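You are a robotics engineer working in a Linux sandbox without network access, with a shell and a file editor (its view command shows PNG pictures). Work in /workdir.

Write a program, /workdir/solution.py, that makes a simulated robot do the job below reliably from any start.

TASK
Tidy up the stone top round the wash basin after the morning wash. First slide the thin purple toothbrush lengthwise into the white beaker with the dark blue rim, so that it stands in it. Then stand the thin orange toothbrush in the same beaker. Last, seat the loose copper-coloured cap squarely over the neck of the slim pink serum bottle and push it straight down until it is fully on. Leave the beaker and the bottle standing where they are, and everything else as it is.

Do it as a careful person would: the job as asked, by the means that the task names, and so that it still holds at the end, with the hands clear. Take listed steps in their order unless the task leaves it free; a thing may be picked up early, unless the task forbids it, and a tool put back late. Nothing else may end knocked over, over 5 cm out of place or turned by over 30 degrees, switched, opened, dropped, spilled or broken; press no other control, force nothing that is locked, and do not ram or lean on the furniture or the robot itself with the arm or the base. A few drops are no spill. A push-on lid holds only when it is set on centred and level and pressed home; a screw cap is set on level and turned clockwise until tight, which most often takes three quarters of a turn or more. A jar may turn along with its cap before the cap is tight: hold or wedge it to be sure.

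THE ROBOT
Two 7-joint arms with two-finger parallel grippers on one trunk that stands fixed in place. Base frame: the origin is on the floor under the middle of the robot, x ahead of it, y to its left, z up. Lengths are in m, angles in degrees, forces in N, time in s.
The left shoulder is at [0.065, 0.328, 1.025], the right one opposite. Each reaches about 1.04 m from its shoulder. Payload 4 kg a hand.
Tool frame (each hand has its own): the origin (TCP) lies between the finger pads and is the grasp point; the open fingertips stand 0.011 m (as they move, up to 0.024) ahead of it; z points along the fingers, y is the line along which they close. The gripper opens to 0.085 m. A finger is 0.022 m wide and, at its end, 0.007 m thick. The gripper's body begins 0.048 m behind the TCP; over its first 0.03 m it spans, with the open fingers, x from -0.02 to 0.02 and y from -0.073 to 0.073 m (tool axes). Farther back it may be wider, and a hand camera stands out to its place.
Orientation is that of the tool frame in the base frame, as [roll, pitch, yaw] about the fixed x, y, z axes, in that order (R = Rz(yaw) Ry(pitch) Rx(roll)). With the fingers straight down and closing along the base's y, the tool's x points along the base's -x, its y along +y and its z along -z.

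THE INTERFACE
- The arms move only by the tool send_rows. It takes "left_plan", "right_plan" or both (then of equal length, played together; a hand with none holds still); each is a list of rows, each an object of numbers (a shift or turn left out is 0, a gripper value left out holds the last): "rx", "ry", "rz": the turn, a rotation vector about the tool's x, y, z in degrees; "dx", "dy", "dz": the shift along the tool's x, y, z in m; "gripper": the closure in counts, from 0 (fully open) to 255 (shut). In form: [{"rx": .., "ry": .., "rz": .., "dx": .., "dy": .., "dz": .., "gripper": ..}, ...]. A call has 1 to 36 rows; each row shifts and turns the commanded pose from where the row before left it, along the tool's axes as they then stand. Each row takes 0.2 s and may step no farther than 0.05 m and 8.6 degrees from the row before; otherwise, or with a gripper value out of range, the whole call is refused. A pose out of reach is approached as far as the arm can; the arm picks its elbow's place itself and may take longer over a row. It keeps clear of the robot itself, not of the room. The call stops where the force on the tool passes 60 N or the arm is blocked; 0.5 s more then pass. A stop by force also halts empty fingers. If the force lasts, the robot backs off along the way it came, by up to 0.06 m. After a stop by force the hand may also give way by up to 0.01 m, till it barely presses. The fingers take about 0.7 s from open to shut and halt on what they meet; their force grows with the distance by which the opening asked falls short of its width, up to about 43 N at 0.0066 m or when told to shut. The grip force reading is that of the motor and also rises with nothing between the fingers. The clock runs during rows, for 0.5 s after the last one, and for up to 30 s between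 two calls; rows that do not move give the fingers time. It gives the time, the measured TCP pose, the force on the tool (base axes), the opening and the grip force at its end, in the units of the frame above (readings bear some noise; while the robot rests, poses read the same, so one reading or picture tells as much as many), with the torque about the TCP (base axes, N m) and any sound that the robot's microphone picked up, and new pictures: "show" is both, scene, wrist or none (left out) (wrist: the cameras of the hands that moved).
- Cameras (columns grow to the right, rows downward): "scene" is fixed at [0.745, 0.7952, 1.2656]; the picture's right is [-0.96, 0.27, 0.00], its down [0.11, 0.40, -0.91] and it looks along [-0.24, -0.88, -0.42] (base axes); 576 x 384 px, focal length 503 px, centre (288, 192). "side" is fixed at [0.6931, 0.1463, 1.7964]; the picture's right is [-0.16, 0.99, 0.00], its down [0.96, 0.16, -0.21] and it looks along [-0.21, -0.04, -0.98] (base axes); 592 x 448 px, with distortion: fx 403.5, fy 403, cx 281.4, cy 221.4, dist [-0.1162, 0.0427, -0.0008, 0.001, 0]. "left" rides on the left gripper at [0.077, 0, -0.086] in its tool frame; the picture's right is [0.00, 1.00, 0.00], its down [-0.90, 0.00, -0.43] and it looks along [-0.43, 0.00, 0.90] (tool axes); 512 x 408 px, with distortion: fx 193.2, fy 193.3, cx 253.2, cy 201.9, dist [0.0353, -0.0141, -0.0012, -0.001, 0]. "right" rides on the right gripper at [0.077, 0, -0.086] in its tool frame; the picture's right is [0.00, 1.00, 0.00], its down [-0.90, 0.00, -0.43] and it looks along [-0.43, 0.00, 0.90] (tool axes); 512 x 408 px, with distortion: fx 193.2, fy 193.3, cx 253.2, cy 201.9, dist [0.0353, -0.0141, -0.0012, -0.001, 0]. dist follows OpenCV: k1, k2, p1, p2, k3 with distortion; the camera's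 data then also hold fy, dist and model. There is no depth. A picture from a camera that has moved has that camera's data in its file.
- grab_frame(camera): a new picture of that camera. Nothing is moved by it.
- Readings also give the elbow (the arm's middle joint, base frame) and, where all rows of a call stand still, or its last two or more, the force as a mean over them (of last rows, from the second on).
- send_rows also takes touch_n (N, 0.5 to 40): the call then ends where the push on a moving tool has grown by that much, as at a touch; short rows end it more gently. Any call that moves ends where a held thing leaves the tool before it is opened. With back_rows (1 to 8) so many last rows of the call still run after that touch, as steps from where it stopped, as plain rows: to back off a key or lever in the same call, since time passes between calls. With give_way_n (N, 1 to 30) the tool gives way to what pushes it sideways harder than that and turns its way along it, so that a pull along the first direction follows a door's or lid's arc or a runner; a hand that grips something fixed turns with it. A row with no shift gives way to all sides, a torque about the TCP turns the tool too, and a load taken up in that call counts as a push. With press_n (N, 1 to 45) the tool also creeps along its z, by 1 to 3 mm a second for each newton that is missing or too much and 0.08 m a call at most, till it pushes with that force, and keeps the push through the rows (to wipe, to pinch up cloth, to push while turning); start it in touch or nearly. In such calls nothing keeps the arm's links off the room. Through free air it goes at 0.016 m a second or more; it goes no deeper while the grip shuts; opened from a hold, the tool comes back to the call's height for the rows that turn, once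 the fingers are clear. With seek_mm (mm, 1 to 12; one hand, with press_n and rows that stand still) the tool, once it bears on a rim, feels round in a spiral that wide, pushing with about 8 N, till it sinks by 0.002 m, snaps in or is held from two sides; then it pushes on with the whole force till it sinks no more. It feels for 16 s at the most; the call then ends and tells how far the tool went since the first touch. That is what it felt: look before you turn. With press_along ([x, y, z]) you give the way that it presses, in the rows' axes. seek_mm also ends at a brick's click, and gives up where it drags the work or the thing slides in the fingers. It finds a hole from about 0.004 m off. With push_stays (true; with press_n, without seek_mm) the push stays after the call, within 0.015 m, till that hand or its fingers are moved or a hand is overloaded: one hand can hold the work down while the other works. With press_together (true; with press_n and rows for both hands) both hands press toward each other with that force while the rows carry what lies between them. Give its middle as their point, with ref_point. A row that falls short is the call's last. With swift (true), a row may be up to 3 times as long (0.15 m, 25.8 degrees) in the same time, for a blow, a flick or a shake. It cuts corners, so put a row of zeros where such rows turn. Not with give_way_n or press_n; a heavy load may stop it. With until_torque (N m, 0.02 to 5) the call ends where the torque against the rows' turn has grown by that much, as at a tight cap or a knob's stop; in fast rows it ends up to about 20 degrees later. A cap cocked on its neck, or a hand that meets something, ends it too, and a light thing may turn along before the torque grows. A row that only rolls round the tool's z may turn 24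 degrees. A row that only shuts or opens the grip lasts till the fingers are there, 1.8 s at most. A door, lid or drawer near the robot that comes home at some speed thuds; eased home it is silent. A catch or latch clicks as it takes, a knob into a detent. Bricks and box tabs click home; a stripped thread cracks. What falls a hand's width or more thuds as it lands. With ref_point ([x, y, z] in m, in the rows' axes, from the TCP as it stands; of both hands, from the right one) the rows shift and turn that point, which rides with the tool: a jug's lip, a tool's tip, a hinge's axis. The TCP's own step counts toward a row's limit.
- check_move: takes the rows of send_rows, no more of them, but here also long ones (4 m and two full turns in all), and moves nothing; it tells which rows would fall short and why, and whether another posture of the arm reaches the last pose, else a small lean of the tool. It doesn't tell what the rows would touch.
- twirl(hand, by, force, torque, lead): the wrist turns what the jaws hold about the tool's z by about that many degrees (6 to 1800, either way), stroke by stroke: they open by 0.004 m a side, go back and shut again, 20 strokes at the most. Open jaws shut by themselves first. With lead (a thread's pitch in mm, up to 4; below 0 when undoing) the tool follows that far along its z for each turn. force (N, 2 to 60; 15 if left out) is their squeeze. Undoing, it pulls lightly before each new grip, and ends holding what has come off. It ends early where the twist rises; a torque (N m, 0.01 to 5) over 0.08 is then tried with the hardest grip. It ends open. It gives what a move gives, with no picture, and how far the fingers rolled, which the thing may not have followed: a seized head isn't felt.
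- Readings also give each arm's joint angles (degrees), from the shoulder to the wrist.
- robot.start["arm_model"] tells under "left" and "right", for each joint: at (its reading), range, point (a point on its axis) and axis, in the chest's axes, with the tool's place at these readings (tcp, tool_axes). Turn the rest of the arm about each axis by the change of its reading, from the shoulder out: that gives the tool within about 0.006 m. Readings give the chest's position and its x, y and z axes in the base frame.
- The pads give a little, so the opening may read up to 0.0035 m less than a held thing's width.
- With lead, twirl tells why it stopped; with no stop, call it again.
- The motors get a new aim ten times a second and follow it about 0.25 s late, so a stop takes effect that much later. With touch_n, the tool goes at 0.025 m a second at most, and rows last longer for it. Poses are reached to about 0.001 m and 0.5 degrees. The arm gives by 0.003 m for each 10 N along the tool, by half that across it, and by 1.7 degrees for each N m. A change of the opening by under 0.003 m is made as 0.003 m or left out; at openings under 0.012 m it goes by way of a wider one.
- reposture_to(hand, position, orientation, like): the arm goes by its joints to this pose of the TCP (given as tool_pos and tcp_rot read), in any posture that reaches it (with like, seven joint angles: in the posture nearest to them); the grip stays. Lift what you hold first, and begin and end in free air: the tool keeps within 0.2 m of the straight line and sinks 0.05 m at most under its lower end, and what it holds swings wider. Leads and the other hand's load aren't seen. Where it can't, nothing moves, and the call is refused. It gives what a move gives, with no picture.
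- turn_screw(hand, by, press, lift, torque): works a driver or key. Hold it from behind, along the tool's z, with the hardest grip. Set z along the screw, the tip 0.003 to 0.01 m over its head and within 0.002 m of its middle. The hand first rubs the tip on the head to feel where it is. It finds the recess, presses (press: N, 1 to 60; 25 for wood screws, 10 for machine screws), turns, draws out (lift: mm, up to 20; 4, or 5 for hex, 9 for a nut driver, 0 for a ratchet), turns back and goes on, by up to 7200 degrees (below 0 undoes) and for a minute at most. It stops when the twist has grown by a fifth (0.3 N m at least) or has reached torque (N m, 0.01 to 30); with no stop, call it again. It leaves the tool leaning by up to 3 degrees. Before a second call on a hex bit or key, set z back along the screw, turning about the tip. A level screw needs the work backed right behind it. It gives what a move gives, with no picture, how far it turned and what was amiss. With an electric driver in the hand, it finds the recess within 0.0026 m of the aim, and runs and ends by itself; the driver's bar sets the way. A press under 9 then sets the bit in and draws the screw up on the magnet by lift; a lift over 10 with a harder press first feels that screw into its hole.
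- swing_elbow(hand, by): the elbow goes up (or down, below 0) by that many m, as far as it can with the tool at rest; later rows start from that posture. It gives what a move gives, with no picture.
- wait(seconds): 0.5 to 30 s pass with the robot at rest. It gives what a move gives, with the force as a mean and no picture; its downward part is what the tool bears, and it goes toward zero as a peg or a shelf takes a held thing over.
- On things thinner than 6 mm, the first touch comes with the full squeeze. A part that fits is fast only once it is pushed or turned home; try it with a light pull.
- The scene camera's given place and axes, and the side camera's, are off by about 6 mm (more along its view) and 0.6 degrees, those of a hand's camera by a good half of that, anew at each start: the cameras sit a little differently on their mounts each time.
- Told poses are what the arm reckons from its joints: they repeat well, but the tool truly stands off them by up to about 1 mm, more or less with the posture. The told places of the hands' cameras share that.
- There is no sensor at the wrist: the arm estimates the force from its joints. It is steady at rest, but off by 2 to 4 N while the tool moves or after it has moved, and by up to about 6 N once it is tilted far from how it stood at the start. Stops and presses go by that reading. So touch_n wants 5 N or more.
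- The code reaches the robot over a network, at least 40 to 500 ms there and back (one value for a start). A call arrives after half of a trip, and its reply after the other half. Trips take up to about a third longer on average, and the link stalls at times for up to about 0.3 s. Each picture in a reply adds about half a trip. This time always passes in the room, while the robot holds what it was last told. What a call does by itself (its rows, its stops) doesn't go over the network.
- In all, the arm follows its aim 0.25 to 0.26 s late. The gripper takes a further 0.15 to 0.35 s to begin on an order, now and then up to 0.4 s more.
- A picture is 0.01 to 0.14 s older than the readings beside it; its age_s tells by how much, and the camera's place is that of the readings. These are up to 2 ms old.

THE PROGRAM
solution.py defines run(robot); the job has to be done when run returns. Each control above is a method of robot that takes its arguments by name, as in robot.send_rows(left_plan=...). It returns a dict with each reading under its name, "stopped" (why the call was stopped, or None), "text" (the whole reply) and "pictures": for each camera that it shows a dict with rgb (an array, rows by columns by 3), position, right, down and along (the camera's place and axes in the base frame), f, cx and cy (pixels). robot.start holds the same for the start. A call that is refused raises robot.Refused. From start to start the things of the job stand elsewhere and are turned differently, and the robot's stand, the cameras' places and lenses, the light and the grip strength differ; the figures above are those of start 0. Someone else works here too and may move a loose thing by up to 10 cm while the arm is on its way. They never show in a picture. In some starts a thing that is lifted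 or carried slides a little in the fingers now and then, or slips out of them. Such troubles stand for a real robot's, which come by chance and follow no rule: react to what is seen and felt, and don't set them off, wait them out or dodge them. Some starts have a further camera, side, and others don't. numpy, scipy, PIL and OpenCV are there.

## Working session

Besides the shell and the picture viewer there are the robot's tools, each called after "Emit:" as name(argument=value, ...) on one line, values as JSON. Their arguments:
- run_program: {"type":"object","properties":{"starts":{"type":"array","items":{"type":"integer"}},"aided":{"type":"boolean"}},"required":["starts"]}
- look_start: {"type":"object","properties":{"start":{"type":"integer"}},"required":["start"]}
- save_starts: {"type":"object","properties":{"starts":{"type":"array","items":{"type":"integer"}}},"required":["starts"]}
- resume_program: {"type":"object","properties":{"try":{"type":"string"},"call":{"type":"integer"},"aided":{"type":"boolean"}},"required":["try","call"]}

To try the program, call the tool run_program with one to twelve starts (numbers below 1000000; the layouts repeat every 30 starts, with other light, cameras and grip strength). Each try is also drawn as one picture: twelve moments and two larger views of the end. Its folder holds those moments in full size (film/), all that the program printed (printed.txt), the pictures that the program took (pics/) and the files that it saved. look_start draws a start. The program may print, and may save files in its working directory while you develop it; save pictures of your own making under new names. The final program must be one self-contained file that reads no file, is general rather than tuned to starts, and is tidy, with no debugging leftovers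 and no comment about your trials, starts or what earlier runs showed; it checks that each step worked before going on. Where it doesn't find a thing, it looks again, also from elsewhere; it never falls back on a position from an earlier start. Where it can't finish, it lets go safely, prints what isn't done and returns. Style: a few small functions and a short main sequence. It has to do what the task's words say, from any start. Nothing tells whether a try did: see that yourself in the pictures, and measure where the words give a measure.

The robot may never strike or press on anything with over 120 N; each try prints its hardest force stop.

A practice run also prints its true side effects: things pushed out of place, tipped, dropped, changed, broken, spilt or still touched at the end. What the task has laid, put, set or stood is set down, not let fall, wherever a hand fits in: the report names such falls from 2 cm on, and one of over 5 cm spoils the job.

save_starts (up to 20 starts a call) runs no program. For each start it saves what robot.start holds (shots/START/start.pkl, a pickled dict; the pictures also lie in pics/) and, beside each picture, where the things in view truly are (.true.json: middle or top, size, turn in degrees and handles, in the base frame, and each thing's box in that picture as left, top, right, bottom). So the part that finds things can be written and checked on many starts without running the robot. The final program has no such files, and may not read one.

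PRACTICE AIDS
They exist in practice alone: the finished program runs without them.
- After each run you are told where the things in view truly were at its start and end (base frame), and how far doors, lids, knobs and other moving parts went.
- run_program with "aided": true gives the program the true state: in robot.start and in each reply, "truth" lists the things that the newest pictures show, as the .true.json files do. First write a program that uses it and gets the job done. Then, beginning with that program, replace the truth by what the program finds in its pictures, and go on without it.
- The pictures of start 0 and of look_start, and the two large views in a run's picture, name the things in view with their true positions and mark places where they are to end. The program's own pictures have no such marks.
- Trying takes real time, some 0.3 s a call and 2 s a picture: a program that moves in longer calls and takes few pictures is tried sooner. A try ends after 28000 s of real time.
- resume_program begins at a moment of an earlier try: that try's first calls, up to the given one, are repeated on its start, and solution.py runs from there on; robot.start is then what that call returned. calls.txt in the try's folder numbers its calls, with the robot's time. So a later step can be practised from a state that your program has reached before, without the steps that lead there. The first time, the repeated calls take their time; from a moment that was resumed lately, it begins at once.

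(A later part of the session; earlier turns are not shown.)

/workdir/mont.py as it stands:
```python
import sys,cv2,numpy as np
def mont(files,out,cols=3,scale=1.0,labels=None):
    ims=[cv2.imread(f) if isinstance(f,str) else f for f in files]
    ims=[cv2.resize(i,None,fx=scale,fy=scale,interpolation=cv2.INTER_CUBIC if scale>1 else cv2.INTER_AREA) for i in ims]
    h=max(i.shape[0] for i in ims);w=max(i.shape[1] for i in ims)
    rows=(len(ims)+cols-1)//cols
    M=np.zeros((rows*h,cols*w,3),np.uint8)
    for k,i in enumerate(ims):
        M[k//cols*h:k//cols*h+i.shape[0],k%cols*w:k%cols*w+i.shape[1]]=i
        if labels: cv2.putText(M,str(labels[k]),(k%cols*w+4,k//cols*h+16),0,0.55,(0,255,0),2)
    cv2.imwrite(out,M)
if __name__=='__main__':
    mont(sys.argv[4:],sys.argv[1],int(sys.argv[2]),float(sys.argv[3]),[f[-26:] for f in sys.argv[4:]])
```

View /workdir/tmp/a.png

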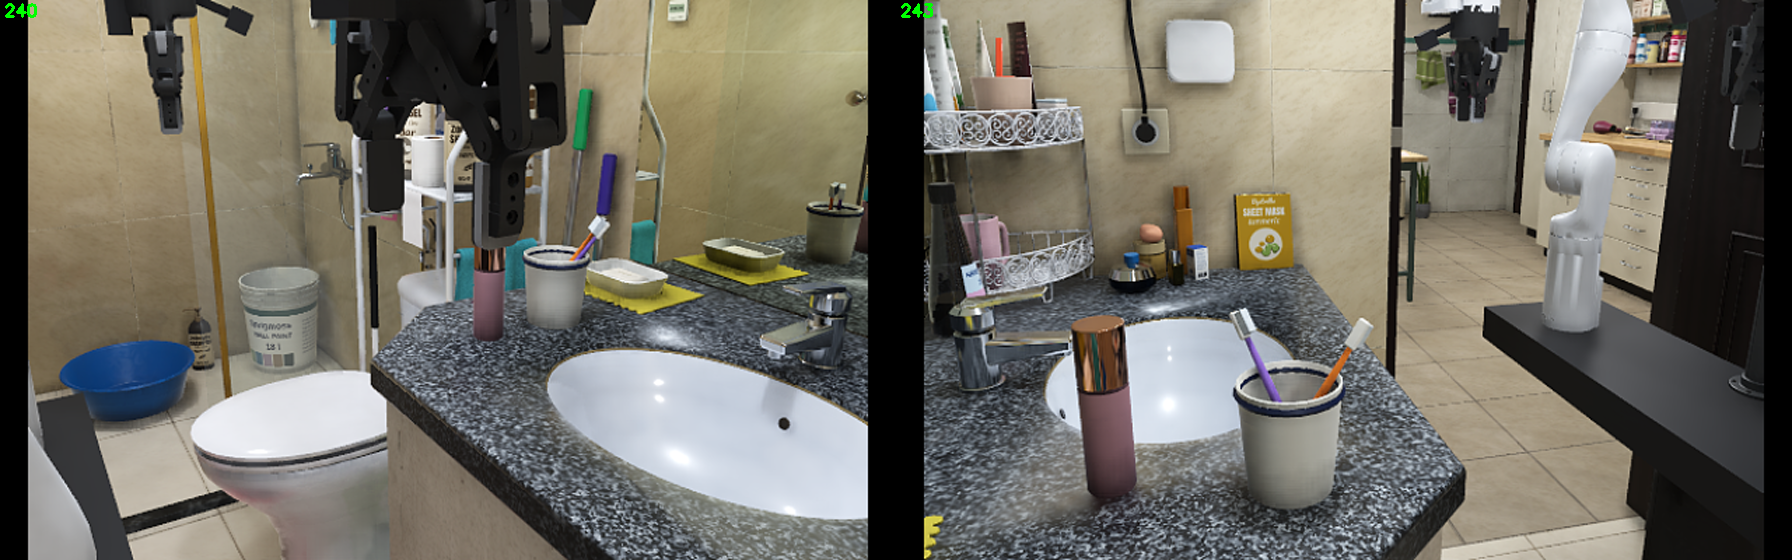

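Emit:
run_program(starts=[249,250,251,252,253,254,255,256,257,258,259,260], aided=false)

```text
start 249: the program ran to its end; ended at 178 s after 79 calls; force stops 0; side effects: none; picture: runs/047_start249/film.png
truly, at the start (base frame, m): toothbrush middle [0.401, 0.433, 0.812], turned 171.0 degrees; white beaker top [0.523, 0.665, 0.808], turned 50.0 degrees; toothbrush middle [0.69, 0.166, 0.812], turned 93.0 degrees; serum bottle middle [0.448, 0.56, 0.871], turned 66.0 degrees; serum cap middle [0.42, 0.626, 0.831], turned -45.0 degrees; toothbrush beaker middle [0.523, 0.665, 0.857], turned 50.0 degrees
truly, at the end (base frame, m): toothbrush middle [0.524, 0.684, 0.887], turned 72.0 degrees; white beaker top [0.524, 0.666, 0.808], turned 50.0 degrees; toothbrush middle [0.539, 0.681, 0.889], turned 77.0 degrees; serum bottle middle [0.448, 0.56, 0.871], turned 66.0 degrees; serum cap middle [0.448, 0.56, 0.937], turned 5.0 degrees
truly, parts that move: switch box cover turns from 0 (shut) to 120 (open) degrees: -0 at the start, -0 to -0 on the way, -0 at the end; vanity left door turns from 0 (shut) to 100 (open) degrees: 0 at the start, 0 to 0 on the way, 0 at the end; basin tap lever turns from 0 (shut) to 25 (open) degrees: -0 at the start, -0 to -0 on the way, -0 at the end
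Done.

start 250: the program ran to its end; ended at 205 s after 86 calls; force stops 0; side effects: none; picture: runs/047_start250/film.png
truly, at the start (base frame, m): toothbrush middle [0.529, 0.13, 0.812], turned 69.0 degrees; white beaker top [0.891, 0.134, 0.808], turned -83.0 degrees; toothbrush middle [0.558, -0.222, 0.812], turned 81.0 degrees; serum bottle middle [0.715, 0.188, 0.871], turned 101.0 degrees
truly, at the end (base frame, m): toothbrush middle [0.906, 0.142, 0.887], turned 8.0 degrees; white beaker top [0.89, 0.133, 0.808], turned -83.0 degrees; toothbrush middle [0.908, 0.131, 0.887], turned 8.0 degrees; serum bottle middle [0.715, 0.188, 0.871], turned 100.0 degrees
truly, parts that move: switch box cover turns from 0 (shut) to 120 (open) degrees: -0 at the start, -0 to -0 on the way, -0 at the end; vanity left door turns from 0 (shut) to 100 (open) degrees: 0 at the start, 0 to 0 on the way, 0 at the end; basin tap lever turns from 0 (shut) to 25 (open) degrees: -0 at the start, -0 to -0 on the way, -0 at the end
Done.

start 251: the program ran to its end; ended at 225 s after 97 calls; force stops 0; side effects: none; picture: runs/047_start251/film.png
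truly, at the start (base frame, m): toothbrush middle [0.517, -0.134, 0.812], turned 93.0 degrees; white beaker top [0.704, 0.259, 0.808], turned 3.0 degrees; toothbrush middle [0.591, -0.277, 0.812], turned -100.0 degrees; serum bottle middle [0.768, 0.1, 0.871], turned 66.0 degrees; serum cap middle [0.69, 0.168, 0.831], turned -90.0 degrees; toothbrush beaker middle [0.704, 0.259, 0.857], turned 3.0 degrees
truly, at the end (base frame, m): toothbrush middle [0.708, 0.277, 0.887], turned 69.0 degrees; white beaker top [0.704, 0.26, 0.808], turned 3.0 degrees; toothbrush middle [0.718, 0.274, 0.888], turned 68.0 degrees; serum bottle middle [0.768, 0.1, 0.871], turned 66.0 degrees
truly, parts that move: switch box cover turns from 0 (shut) to 120 (open) degrees: -0 at the start, -0 to -0 on the way, -0 at the end; vanity left door turns from 0 (shut) to 100 (open) degrees: 0 at the start, 0 to 0 on the way, 0 at the end; basin tap lever turns from 0 (shut) to 25 (open) degrees: -0 at the start, -0 to -0 on the way, -0 at the end
Done.

start 252: the program ran to its end; ended at 207 s after 86 calls; force stops 0; side effects: none; picture: runs/047_start252/film.png
truly, at the start (base frame, m): toothbrush middle [0.333, 0.518, 0.812], turned -81.0 degrees; white beaker top [0.501, 0.786, 0.808], turned 127.0 degrees; toothbrush middle [0.647, 0.237, 0.812], turned -34.0 degrees; serum bottle middle [0.425, 0.654, 0.871], turned -138.0 degrees; serum cap middle [0.368, 0.679, 0.831], turned -45.0 degrees; toothbrush beaker middle [0.501, 0.786, 0.857], turned 127.0 degrees
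truly, at the end (base frame, m): toothbrush middle [0.518, 0.793, 0.887], turned 38.0 degrees; white beaker top [0.501, 0.787, 0.808], turned 127.0 degrees; toothbrush middle [0.511, 0.802, 0.887], turned 38.0 degrees; serum bottle middle [0.425, 0.653, 0.871], turned -138.0 degrees; serum cap middle [0.425, 0.653, 0.937], turned -25.0 degrees
truly, parts that move: vanity left door turns from 0 (shut) to 100 (open) degrees: 0 at the start, 0 to 0 on the way, 0 at the end; basin tap lever turns from 0 (shut) to 25 (open) degrees: -0 at the start, -0 to -0 on the way, -0 at the end
Done.

start 253: the program ran to its end; ended at 211 s after 92 calls; force stops 0; side effects: none; picture: runs/047_start253/film.png
truly, at the start (base frame, m): toothbrush middle [0.572, 0.091, 0.812], turned -165.0 degrees; white beaker top [0.82, 0.108, 0.808], turned -90.0 degrees; toothbrush middle [0.573, -0.526, 0.812], turned 49.0 degrees; serum bottle middle [0.821, 0.198, 0.871], turned 61.0 degrees; serum cap middle [0.69, 0.158, 0.831], turned -90.0 degrees
truly, at the end (base frame, m): toothbrush middle [0.837, 0.102, 0.887], turned -15.0 degrees; white beaker top [0.82, 0.108, 0.808], turned -90.0 degrees; toothbrush middle [0.839, 0.113, 0.888], turned -14.0 degrees; serum bottle middle [0.821, 0.198, 0.871], turned 61.0 degrees
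truly, parts that move: switch box cover turns from 0 (shut) to 120 (open) degrees: -0 at the start, -0 to -0 on the way, -0 at the end; vanity left door turns from 0 (shut) to 100 (open) degrees: 0 at the start, 0 to 0 on the way, 0 at the end; basin tap lever turns from 0 (shut) to 25 (open) degrees: -0 at the start, -0 to -0 on the way, -0 at the end
Done.

start 254: the program ran to its end; ended at 245 s after 94 calls; force stops 0; side effects: none; picture: runs/047_start254/film.png
truly, at the start (base frame, m): toothbrush middle [0.619, 0.133, 0.812], turned 89.0 degrees; white beaker top [0.787, 0.249, 0.808], turned -161.0 degrees; toothbrush middle [0.538, -0.208, 0.812], turned 63.0 degrees; serum bottle middle [0.81, 0.148, 0.871], turned 117.0 degrees; serum cap middle [0.69, 0.287, 0.831], turned -90.0 degrees; toothbrush beaker middle [0.787, 0.249, 0.857], turned -161.0 degrees
truly, at the end (base frame, m): toothbrush middle [0.804, 0.255, 0.887], turned 17.0 degrees; white beaker top [0.787, 0.249, 0.808], turned -161.0 degrees; toothbrush middle [0.807, 0.245, 0.888], turned 17.0 degrees; serum bottle middle [0.811, 0.147, 0.871], turned 117.0 degrees
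truly, parts that move: switch box cover turns from 0 (shut) to 120 (open) degrees: -0 at the start, -0 to -0 on the way, -0 at the end; basin tap lever turns from 0 (shut) to 25 (open) degrees: -0 at the start, -0 to -0 on the way, -0 at the end; vanity left door turns from 0 (shut) to 100 (open) degrees: 0 at the start, 0 to 0 on the way, 0 at the end; vanity right door turns from 0 (shut) to 84 (open) degrees: 0 at the start, 0 to 0 on the way, 0 at the end
Done.

start 255: the program ran to its end; ended at 300 s after 116 calls; force stops 0; side effects: none; picture: runs/047_start255/film.png
truly, at the start (base frame, m): toothbrush middle [0.609, 0.087, 0.812], turned -41.0 degrees; white beaker top [0.91, 0.205, 0.808], turned -154.0 degrees; toothbrush middle [0.641, -0.296, 0.812], turned -59.0 degrees; serum bottle middle [0.72, 0.114, 0.871], turned -90.0 degrees; serum cap middle [0.74, 0.214, 0.831], turned -90.0 degrees
truly, at the end (base frame, m): toothbrush middle [0.931, 0.205, 0.887], turned -29.0 degrees; white beaker top [0.911, 0.207, 0.808], turned -155.0 degrees; toothbrush middle [0.92, 0.185, 0.887], turned -38.0 degrees; serum bottle middle [0.721, 0.114, 0.871], turned -90.0 degrees
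truly, parts that move: switch box cover turns from 0 (shut) to 120 (open) degrees: -0 at the start, -0 to -0 on the way, -0 at the end; basin tap lever turns from 0 (shut) to 25 (open) degrees: -0 at the start, -0 to -0 on the way, -0 at the end; vanity left door turns from 0 (shut) to 100 (open) degrees: 0 at the start, 0 to 0 on the way, 0 at the end
Done.

start 256: the program ran to its end; ended at 268 s after 103 calls; force stops 0; side effects: none; picture: runs/047_start256/film.png
truly, at the start (base frame, m): toothbrush middle [0.536, 0.222, 0.812], turned 71.0 degrees; white beaker top [0.803, 0.365, 0.808], turned -157.0 degrees; toothbrush middle [0.557, -0.358, 0.812], turned -140.0 degrees; serum bottle middle [0.709, 0.211, 0.871], turned 103.0 degrees
truly, at the end (base frame, m): toothbrush middle [0.821, 0.355, 0.885], turned -18.0 degrees; white beaker top [0.804, 0.365, 0.808], turned -157.0 degrees; toothbrush middle [0.824, 0.368, 0.888], turned -18.0 degrees; serum bottle middle [0.71, 0.212, 0.871], turned 103.0 degrees; face mask sachet middle [0.572, -0.528, 0.878], turned 180.0 degrees
truly, parts that move: switch box cover turns from 0 (shut) to 120 (open) degrees: -0 at the start, -0 to -0 on the way, -0 at the end; vanity left door turns from 0 (shut) to 100 (open) degrees: 0 at the start, 0 to 0 on the way, 0 at the end; basin tap lever turns from 0 (shut) to 25 (open) degrees: -0 at the start, -0 to -0 on the way, -0 at the end; vanity right door turns from 0 (shut) to 84 (open) degrees: 0 at the start, 0 to 0 on the way, 0 at the end
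Done.

start 257: the program ran to its end; ended at 216 s after 94 calls; force stops 0; side effects: none; picture: runs/047_start257/film.png
truly, at the start (base frame, m): toothbrush middle [0.548, 0.296, 0.812], turned -61.0 degrees; white beaker top [0.447, 0.75, 0.808], turned 43.0 degrees; toothbrush middle [0.757, 0.173, 0.812], turned 25.0 degrees; serum bottle middle [0.526, 0.596, 0.871], turned 14.0 degrees; serum cap middle [0.36, 0.644, 0.831], turned -45.0 degrees
truly, at the end (base frame, m): toothbrush middle [0.449, 0.769, 0.887], turned 67.0 degrees; white beaker top [0.447, 0.75, 0.808], turned 44.0 degrees; toothbrush middle [0.466, 0.764, 0.889], turned 76.0 degrees; serum bottle middle [0.525, 0.596, 0.871], turned 14.0 degrees; serum cap middle [0.525, 0.596, 0.937], turned -65.0 degrees
truly, parts that move: switch box cover turns from 0 (shut) to 120 (open) degrees: -0 at the start, -0 to -0 on the way, -0 at the end; vanity left door turns from 0 (shut) to 100 (open) degrees: 0 at the start, 0 to 0 on the way, 0 at the end; basin tap lever turns from 0 (shut) to 25 (open) degrees: -0 at the start, -0 to -0 on the way, -0 at the end; vanity right door turns from 0 (shut) to 84 (open) degrees: 0 at the start, 0 to 0 on the way, 0 at the end
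Done.

start 258: the program ran to its end; ended at 193 s after 80 calls; force stops 0; side effects: none; picture: runs/047_start258/film.png
truly, at the start (base frame, m): toothbrush middle [0.6, -0.025, 0.812], turned 143.0 degrees; white beaker top [0.862, 0.204, 0.808], turned -103.0 degrees; toothbrush middle [0.624, -0.182, 0.812], turned 118.0 degrees; serum bottle middle [0.733, 0.146, 0.871], turned 89.0 degrees; serum cap middle [0.695, 0.3, 0.831], turned -90.0 degrees
truly, at the end (base frame, m): toothbrush middle [0.879, 0.195, 0.887], turned -41.0 degrees; white beaker top [0.862, 0.204, 0.808], turned -102.0 degrees; toothbrush middle [0.872, 0.187, 0.887], turned -40.0 degrees; serum bottle middle [0.734, 0.146, 0.871], turned 89.0 degrees
truly, parts that move: switch box cover turns from 0 (shut) to 120 (open) degrees: -0 at the start, -0 to -0 on the way, -0 at the end; vanity left door turns from 0 (shut) to 100 (open) degrees: 0 at the start, 0 to 0 on the way, 0 at the end; basin tap lever turns from 0 (shut) to 25 (open) degrees: -0 at the start, -0 to -0 on the way, -0 at the end
Done.

start 259: the program ran to its end; ended at 207 s after 84 calls; force stops 0; side effects: none; picture: runs/047_start259/film.png
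truly, at the start (base frame, m): toothbrush middle [0.565, 0.007, 0.812], turned -178.0 degrees; white beaker top [0.834, 0.239, 0.808], turned 72.0 degrees; toothbrush middle [0.592, -0.418, 0.812], turned 136.0 degrees; serum bottle middle [0.728, 0.282, 0.871], turned -74.0 degrees; serum cap middle [0.658, 0.25, 0.831], turned -90.0 degrees
truly, at the end (base frame, m): toothbrush middle [0.85, 0.252, 0.887], turned 19.0 degrees; white beaker top [0.836, 0.24, 0.808], turned 72.0 degrees; toothbrush middle [0.827, 0.218, 0.884], turned -129.0 degrees; serum bottle middle [0.728, 0.282, 0.871], turned -74.0 degrees
truly, parts that move: switch box cover turns from 0 (shut) to 120 (open) degrees: -0 at the start, -0 to -0 on the way, -0 at the end; vanity left door turns from 0 (shut) to 100 (open) degrees: 0 at the start, 0 to 0 on the way, 0 at the end; basin tap lever turns from 0 (shut) to 25 (open) degrees: -0 at the start, -0 to -0 on the way, -0 at the end
Done.

start 260: the program ran to its end; ended at 249 s after 88 calls; force stops 0; side effects: none; picture: runs/047_start260/film.png
truly, at the start (base frame, m): toothbrush middle [0.572, -0.045, 0.812], turned 99.0 degrees; white beaker top [0.822, 0.179, 0.808], turned 48.0 degrees; toothbrush middle [0.566, -0.279, 0.812], turned 108.0 degrees; serum bottle middle [0.849, 0.049, 0.871], turned -17.0 degrees
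truly, at the end (base frame, m): toothbrush middle [0.838, 0.171, 0.887], turned -7.0 degrees; white beaker top [0.822, 0.179, 0.808], turned 47.0 degrees; toothbrush middle [0.84, 0.185, 0.888], turned -5.0 degrees; serum bottle middle [0.849, 0.05, 0.871], turned -18.0 degrees
truly, parts that move: switch box cover turns from 0 (shut) to 120 (open) degrees: -0 at the start, -0 to -0 on the way, -0 at the end; vanity left door turns from 0 (shut) to 100 (open) degrees: 0 at the start, 0 to 0 on the way, 0 at the end; basin tap lever turns from 0 (shut) to 25 (open) degrees: -0 at the start, -0 to -0 on the way, -0 at the end
Done.
```

```bash
cd /workdir && python3 - <<'E'
import glob,cv2
from mont import mont
ss=list(range(249,261))
for part,name in ((ss[:6],'tmp/a.png'),(ss[6:],'tmp/b.png')):
    ims=[cv2.imread(sorted(glob.glob(f'runs/047_start{s}/film/11_*.png'))[0]) for s in part]
    mont(ims,name,3,1.0,[str(s) for s in part])
E
for d in runs/047_start*; do echo "$d: $(tr '\n' '|' < $d/printed.txt) snaps: $(grep -c -i snap $d/calls.txt)"; done; ls runs/047_start250 runs/047_start250/film; cmp solution.py tmp/solution_final_040.py && echo same
```

```text
runs/047_start249: Done.| snaps: 0
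runs/047_start250: Done.| snaps: 0
runs/047_start251: Done.| snaps: 0
runs/047_start252: Done.| snaps: 0
runs/047_start253: Done.| snaps: 0
runs/047_start254: Done.| snaps: 0
runs/047_start255: Done.| snaps: 0
runs/047_start256: Done.| snaps: 0
runs/047_start257: Done.| snaps: 0
runs/047_start258: Done.| snaps: 0
runs/047_start259: Done.| snaps: 0
runs/047_start260: Done.| snaps: 0
runs/047_start250:
calls.txt
film
film.png
pics
printed.txt
solution.py

runs/047_start250/film:
00_0s.png
01_22s.png
02_43s.png
03_57s.png
04_70s.png
05_83s.png
06_99s.png
07_119s.png
08_129s.png
09_158s.png
10_175s.png
11_205s.png
same
```

View /workdir/tmp/a.png

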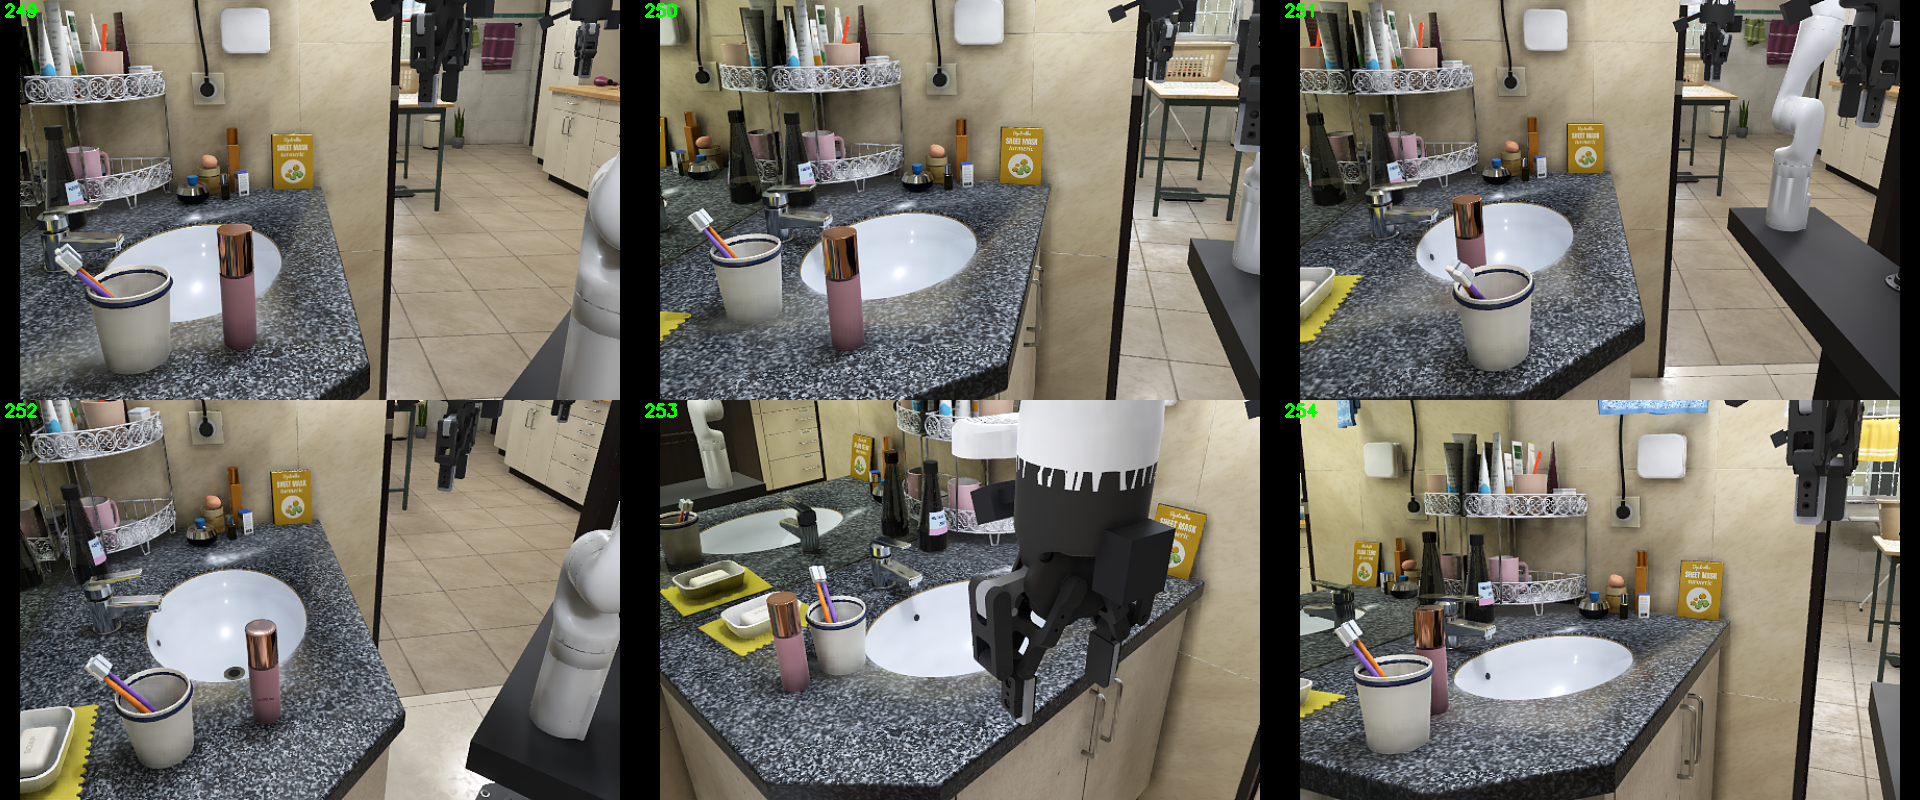

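View /workdir/tmp/b.png

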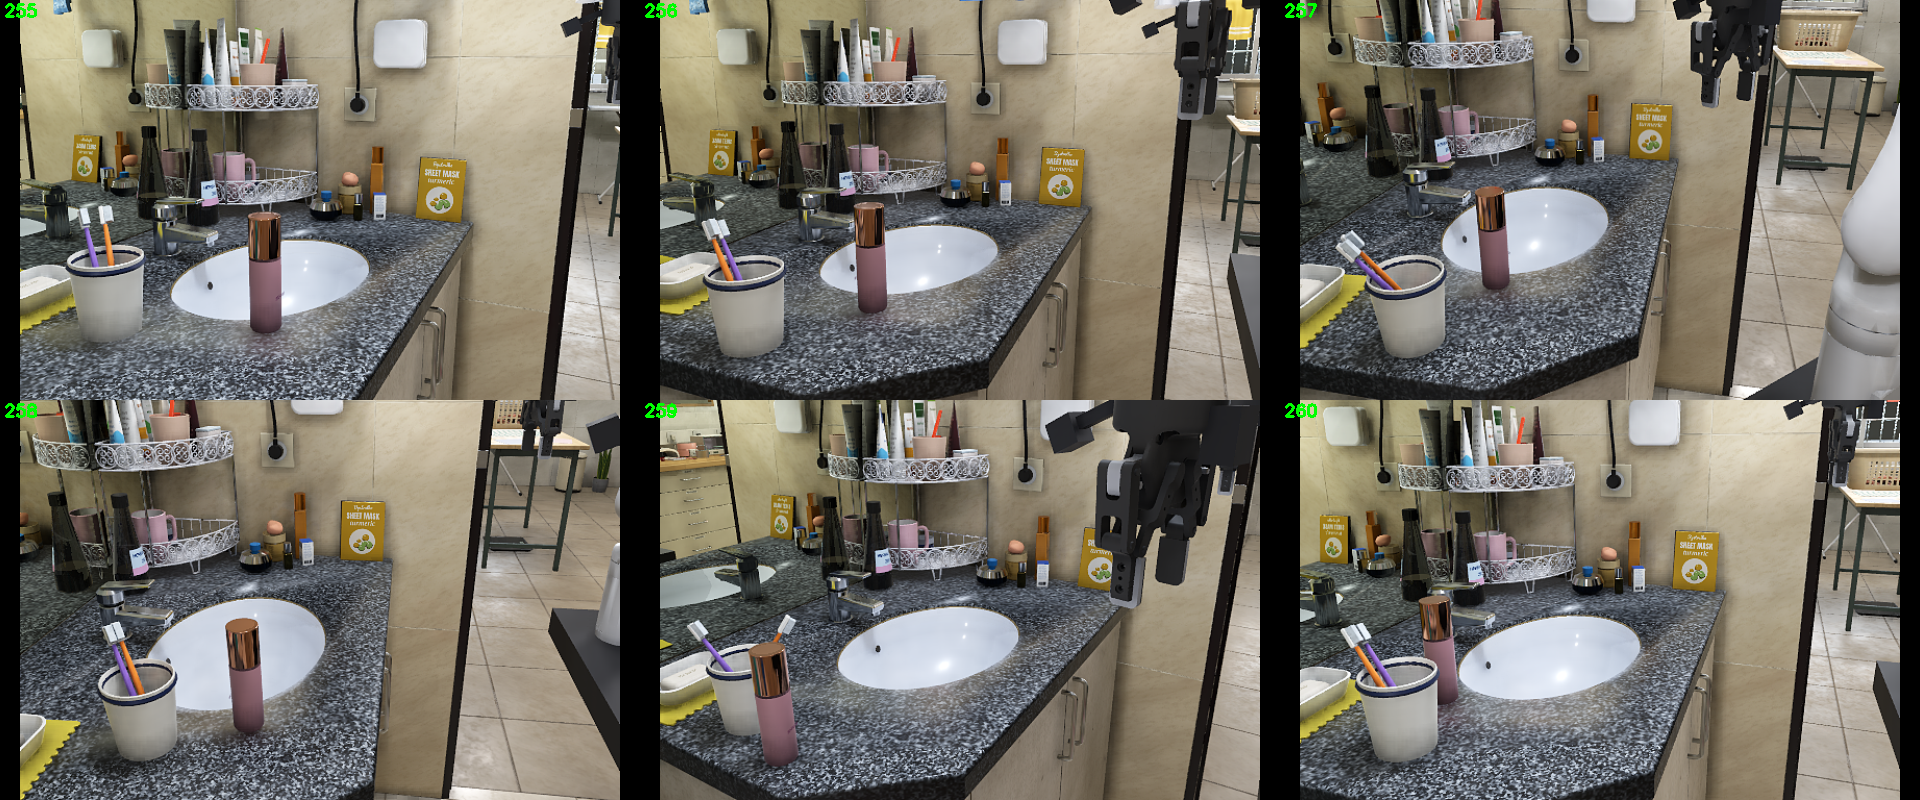

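```bash
cd /workdir && head -5 runs/047_start256/calls.txt; grep -rl "sachet" shots --include=*.json 2>/dev/null | head; python3 - <<'E'
import glob,cv2,numpy as np
from mont import mont
fs=sorted(glob.glob('runs/047_start256/film/*.png'))
ims=[cv2.imread(f) for f in fs]
mont([im[110:240,340:470] for im in ims],'tmp/a.png',6,2.4,[f.split('/')[-1][:-4] for f in fs])
E
```

```text
1 2.8 s send_rows
2 12.2 s reposture_to
3 13.5 s send_rows
4 21.1 s send_rows
5 21.3 s grab_frame
```

View /workdir/tmp/a.png

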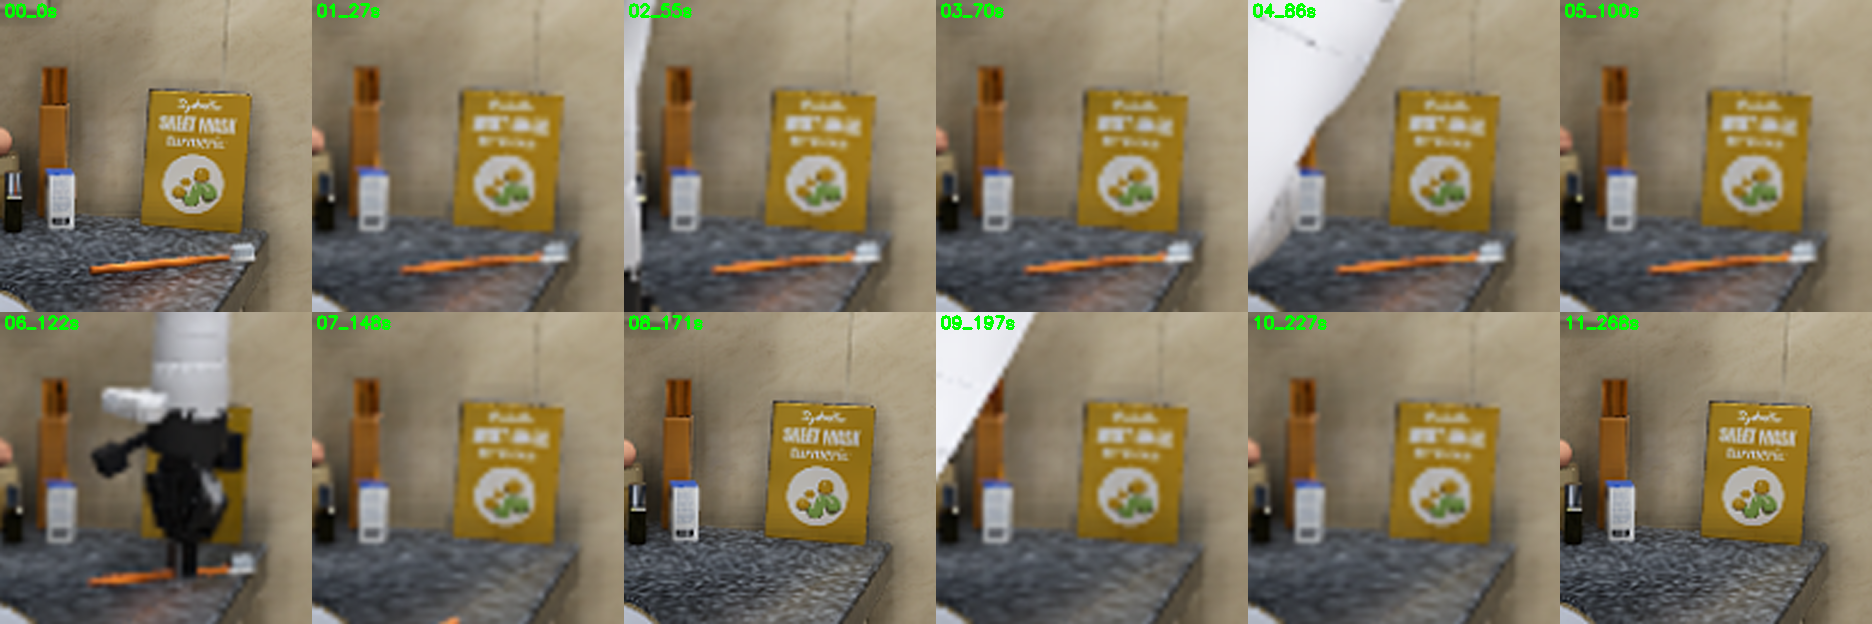

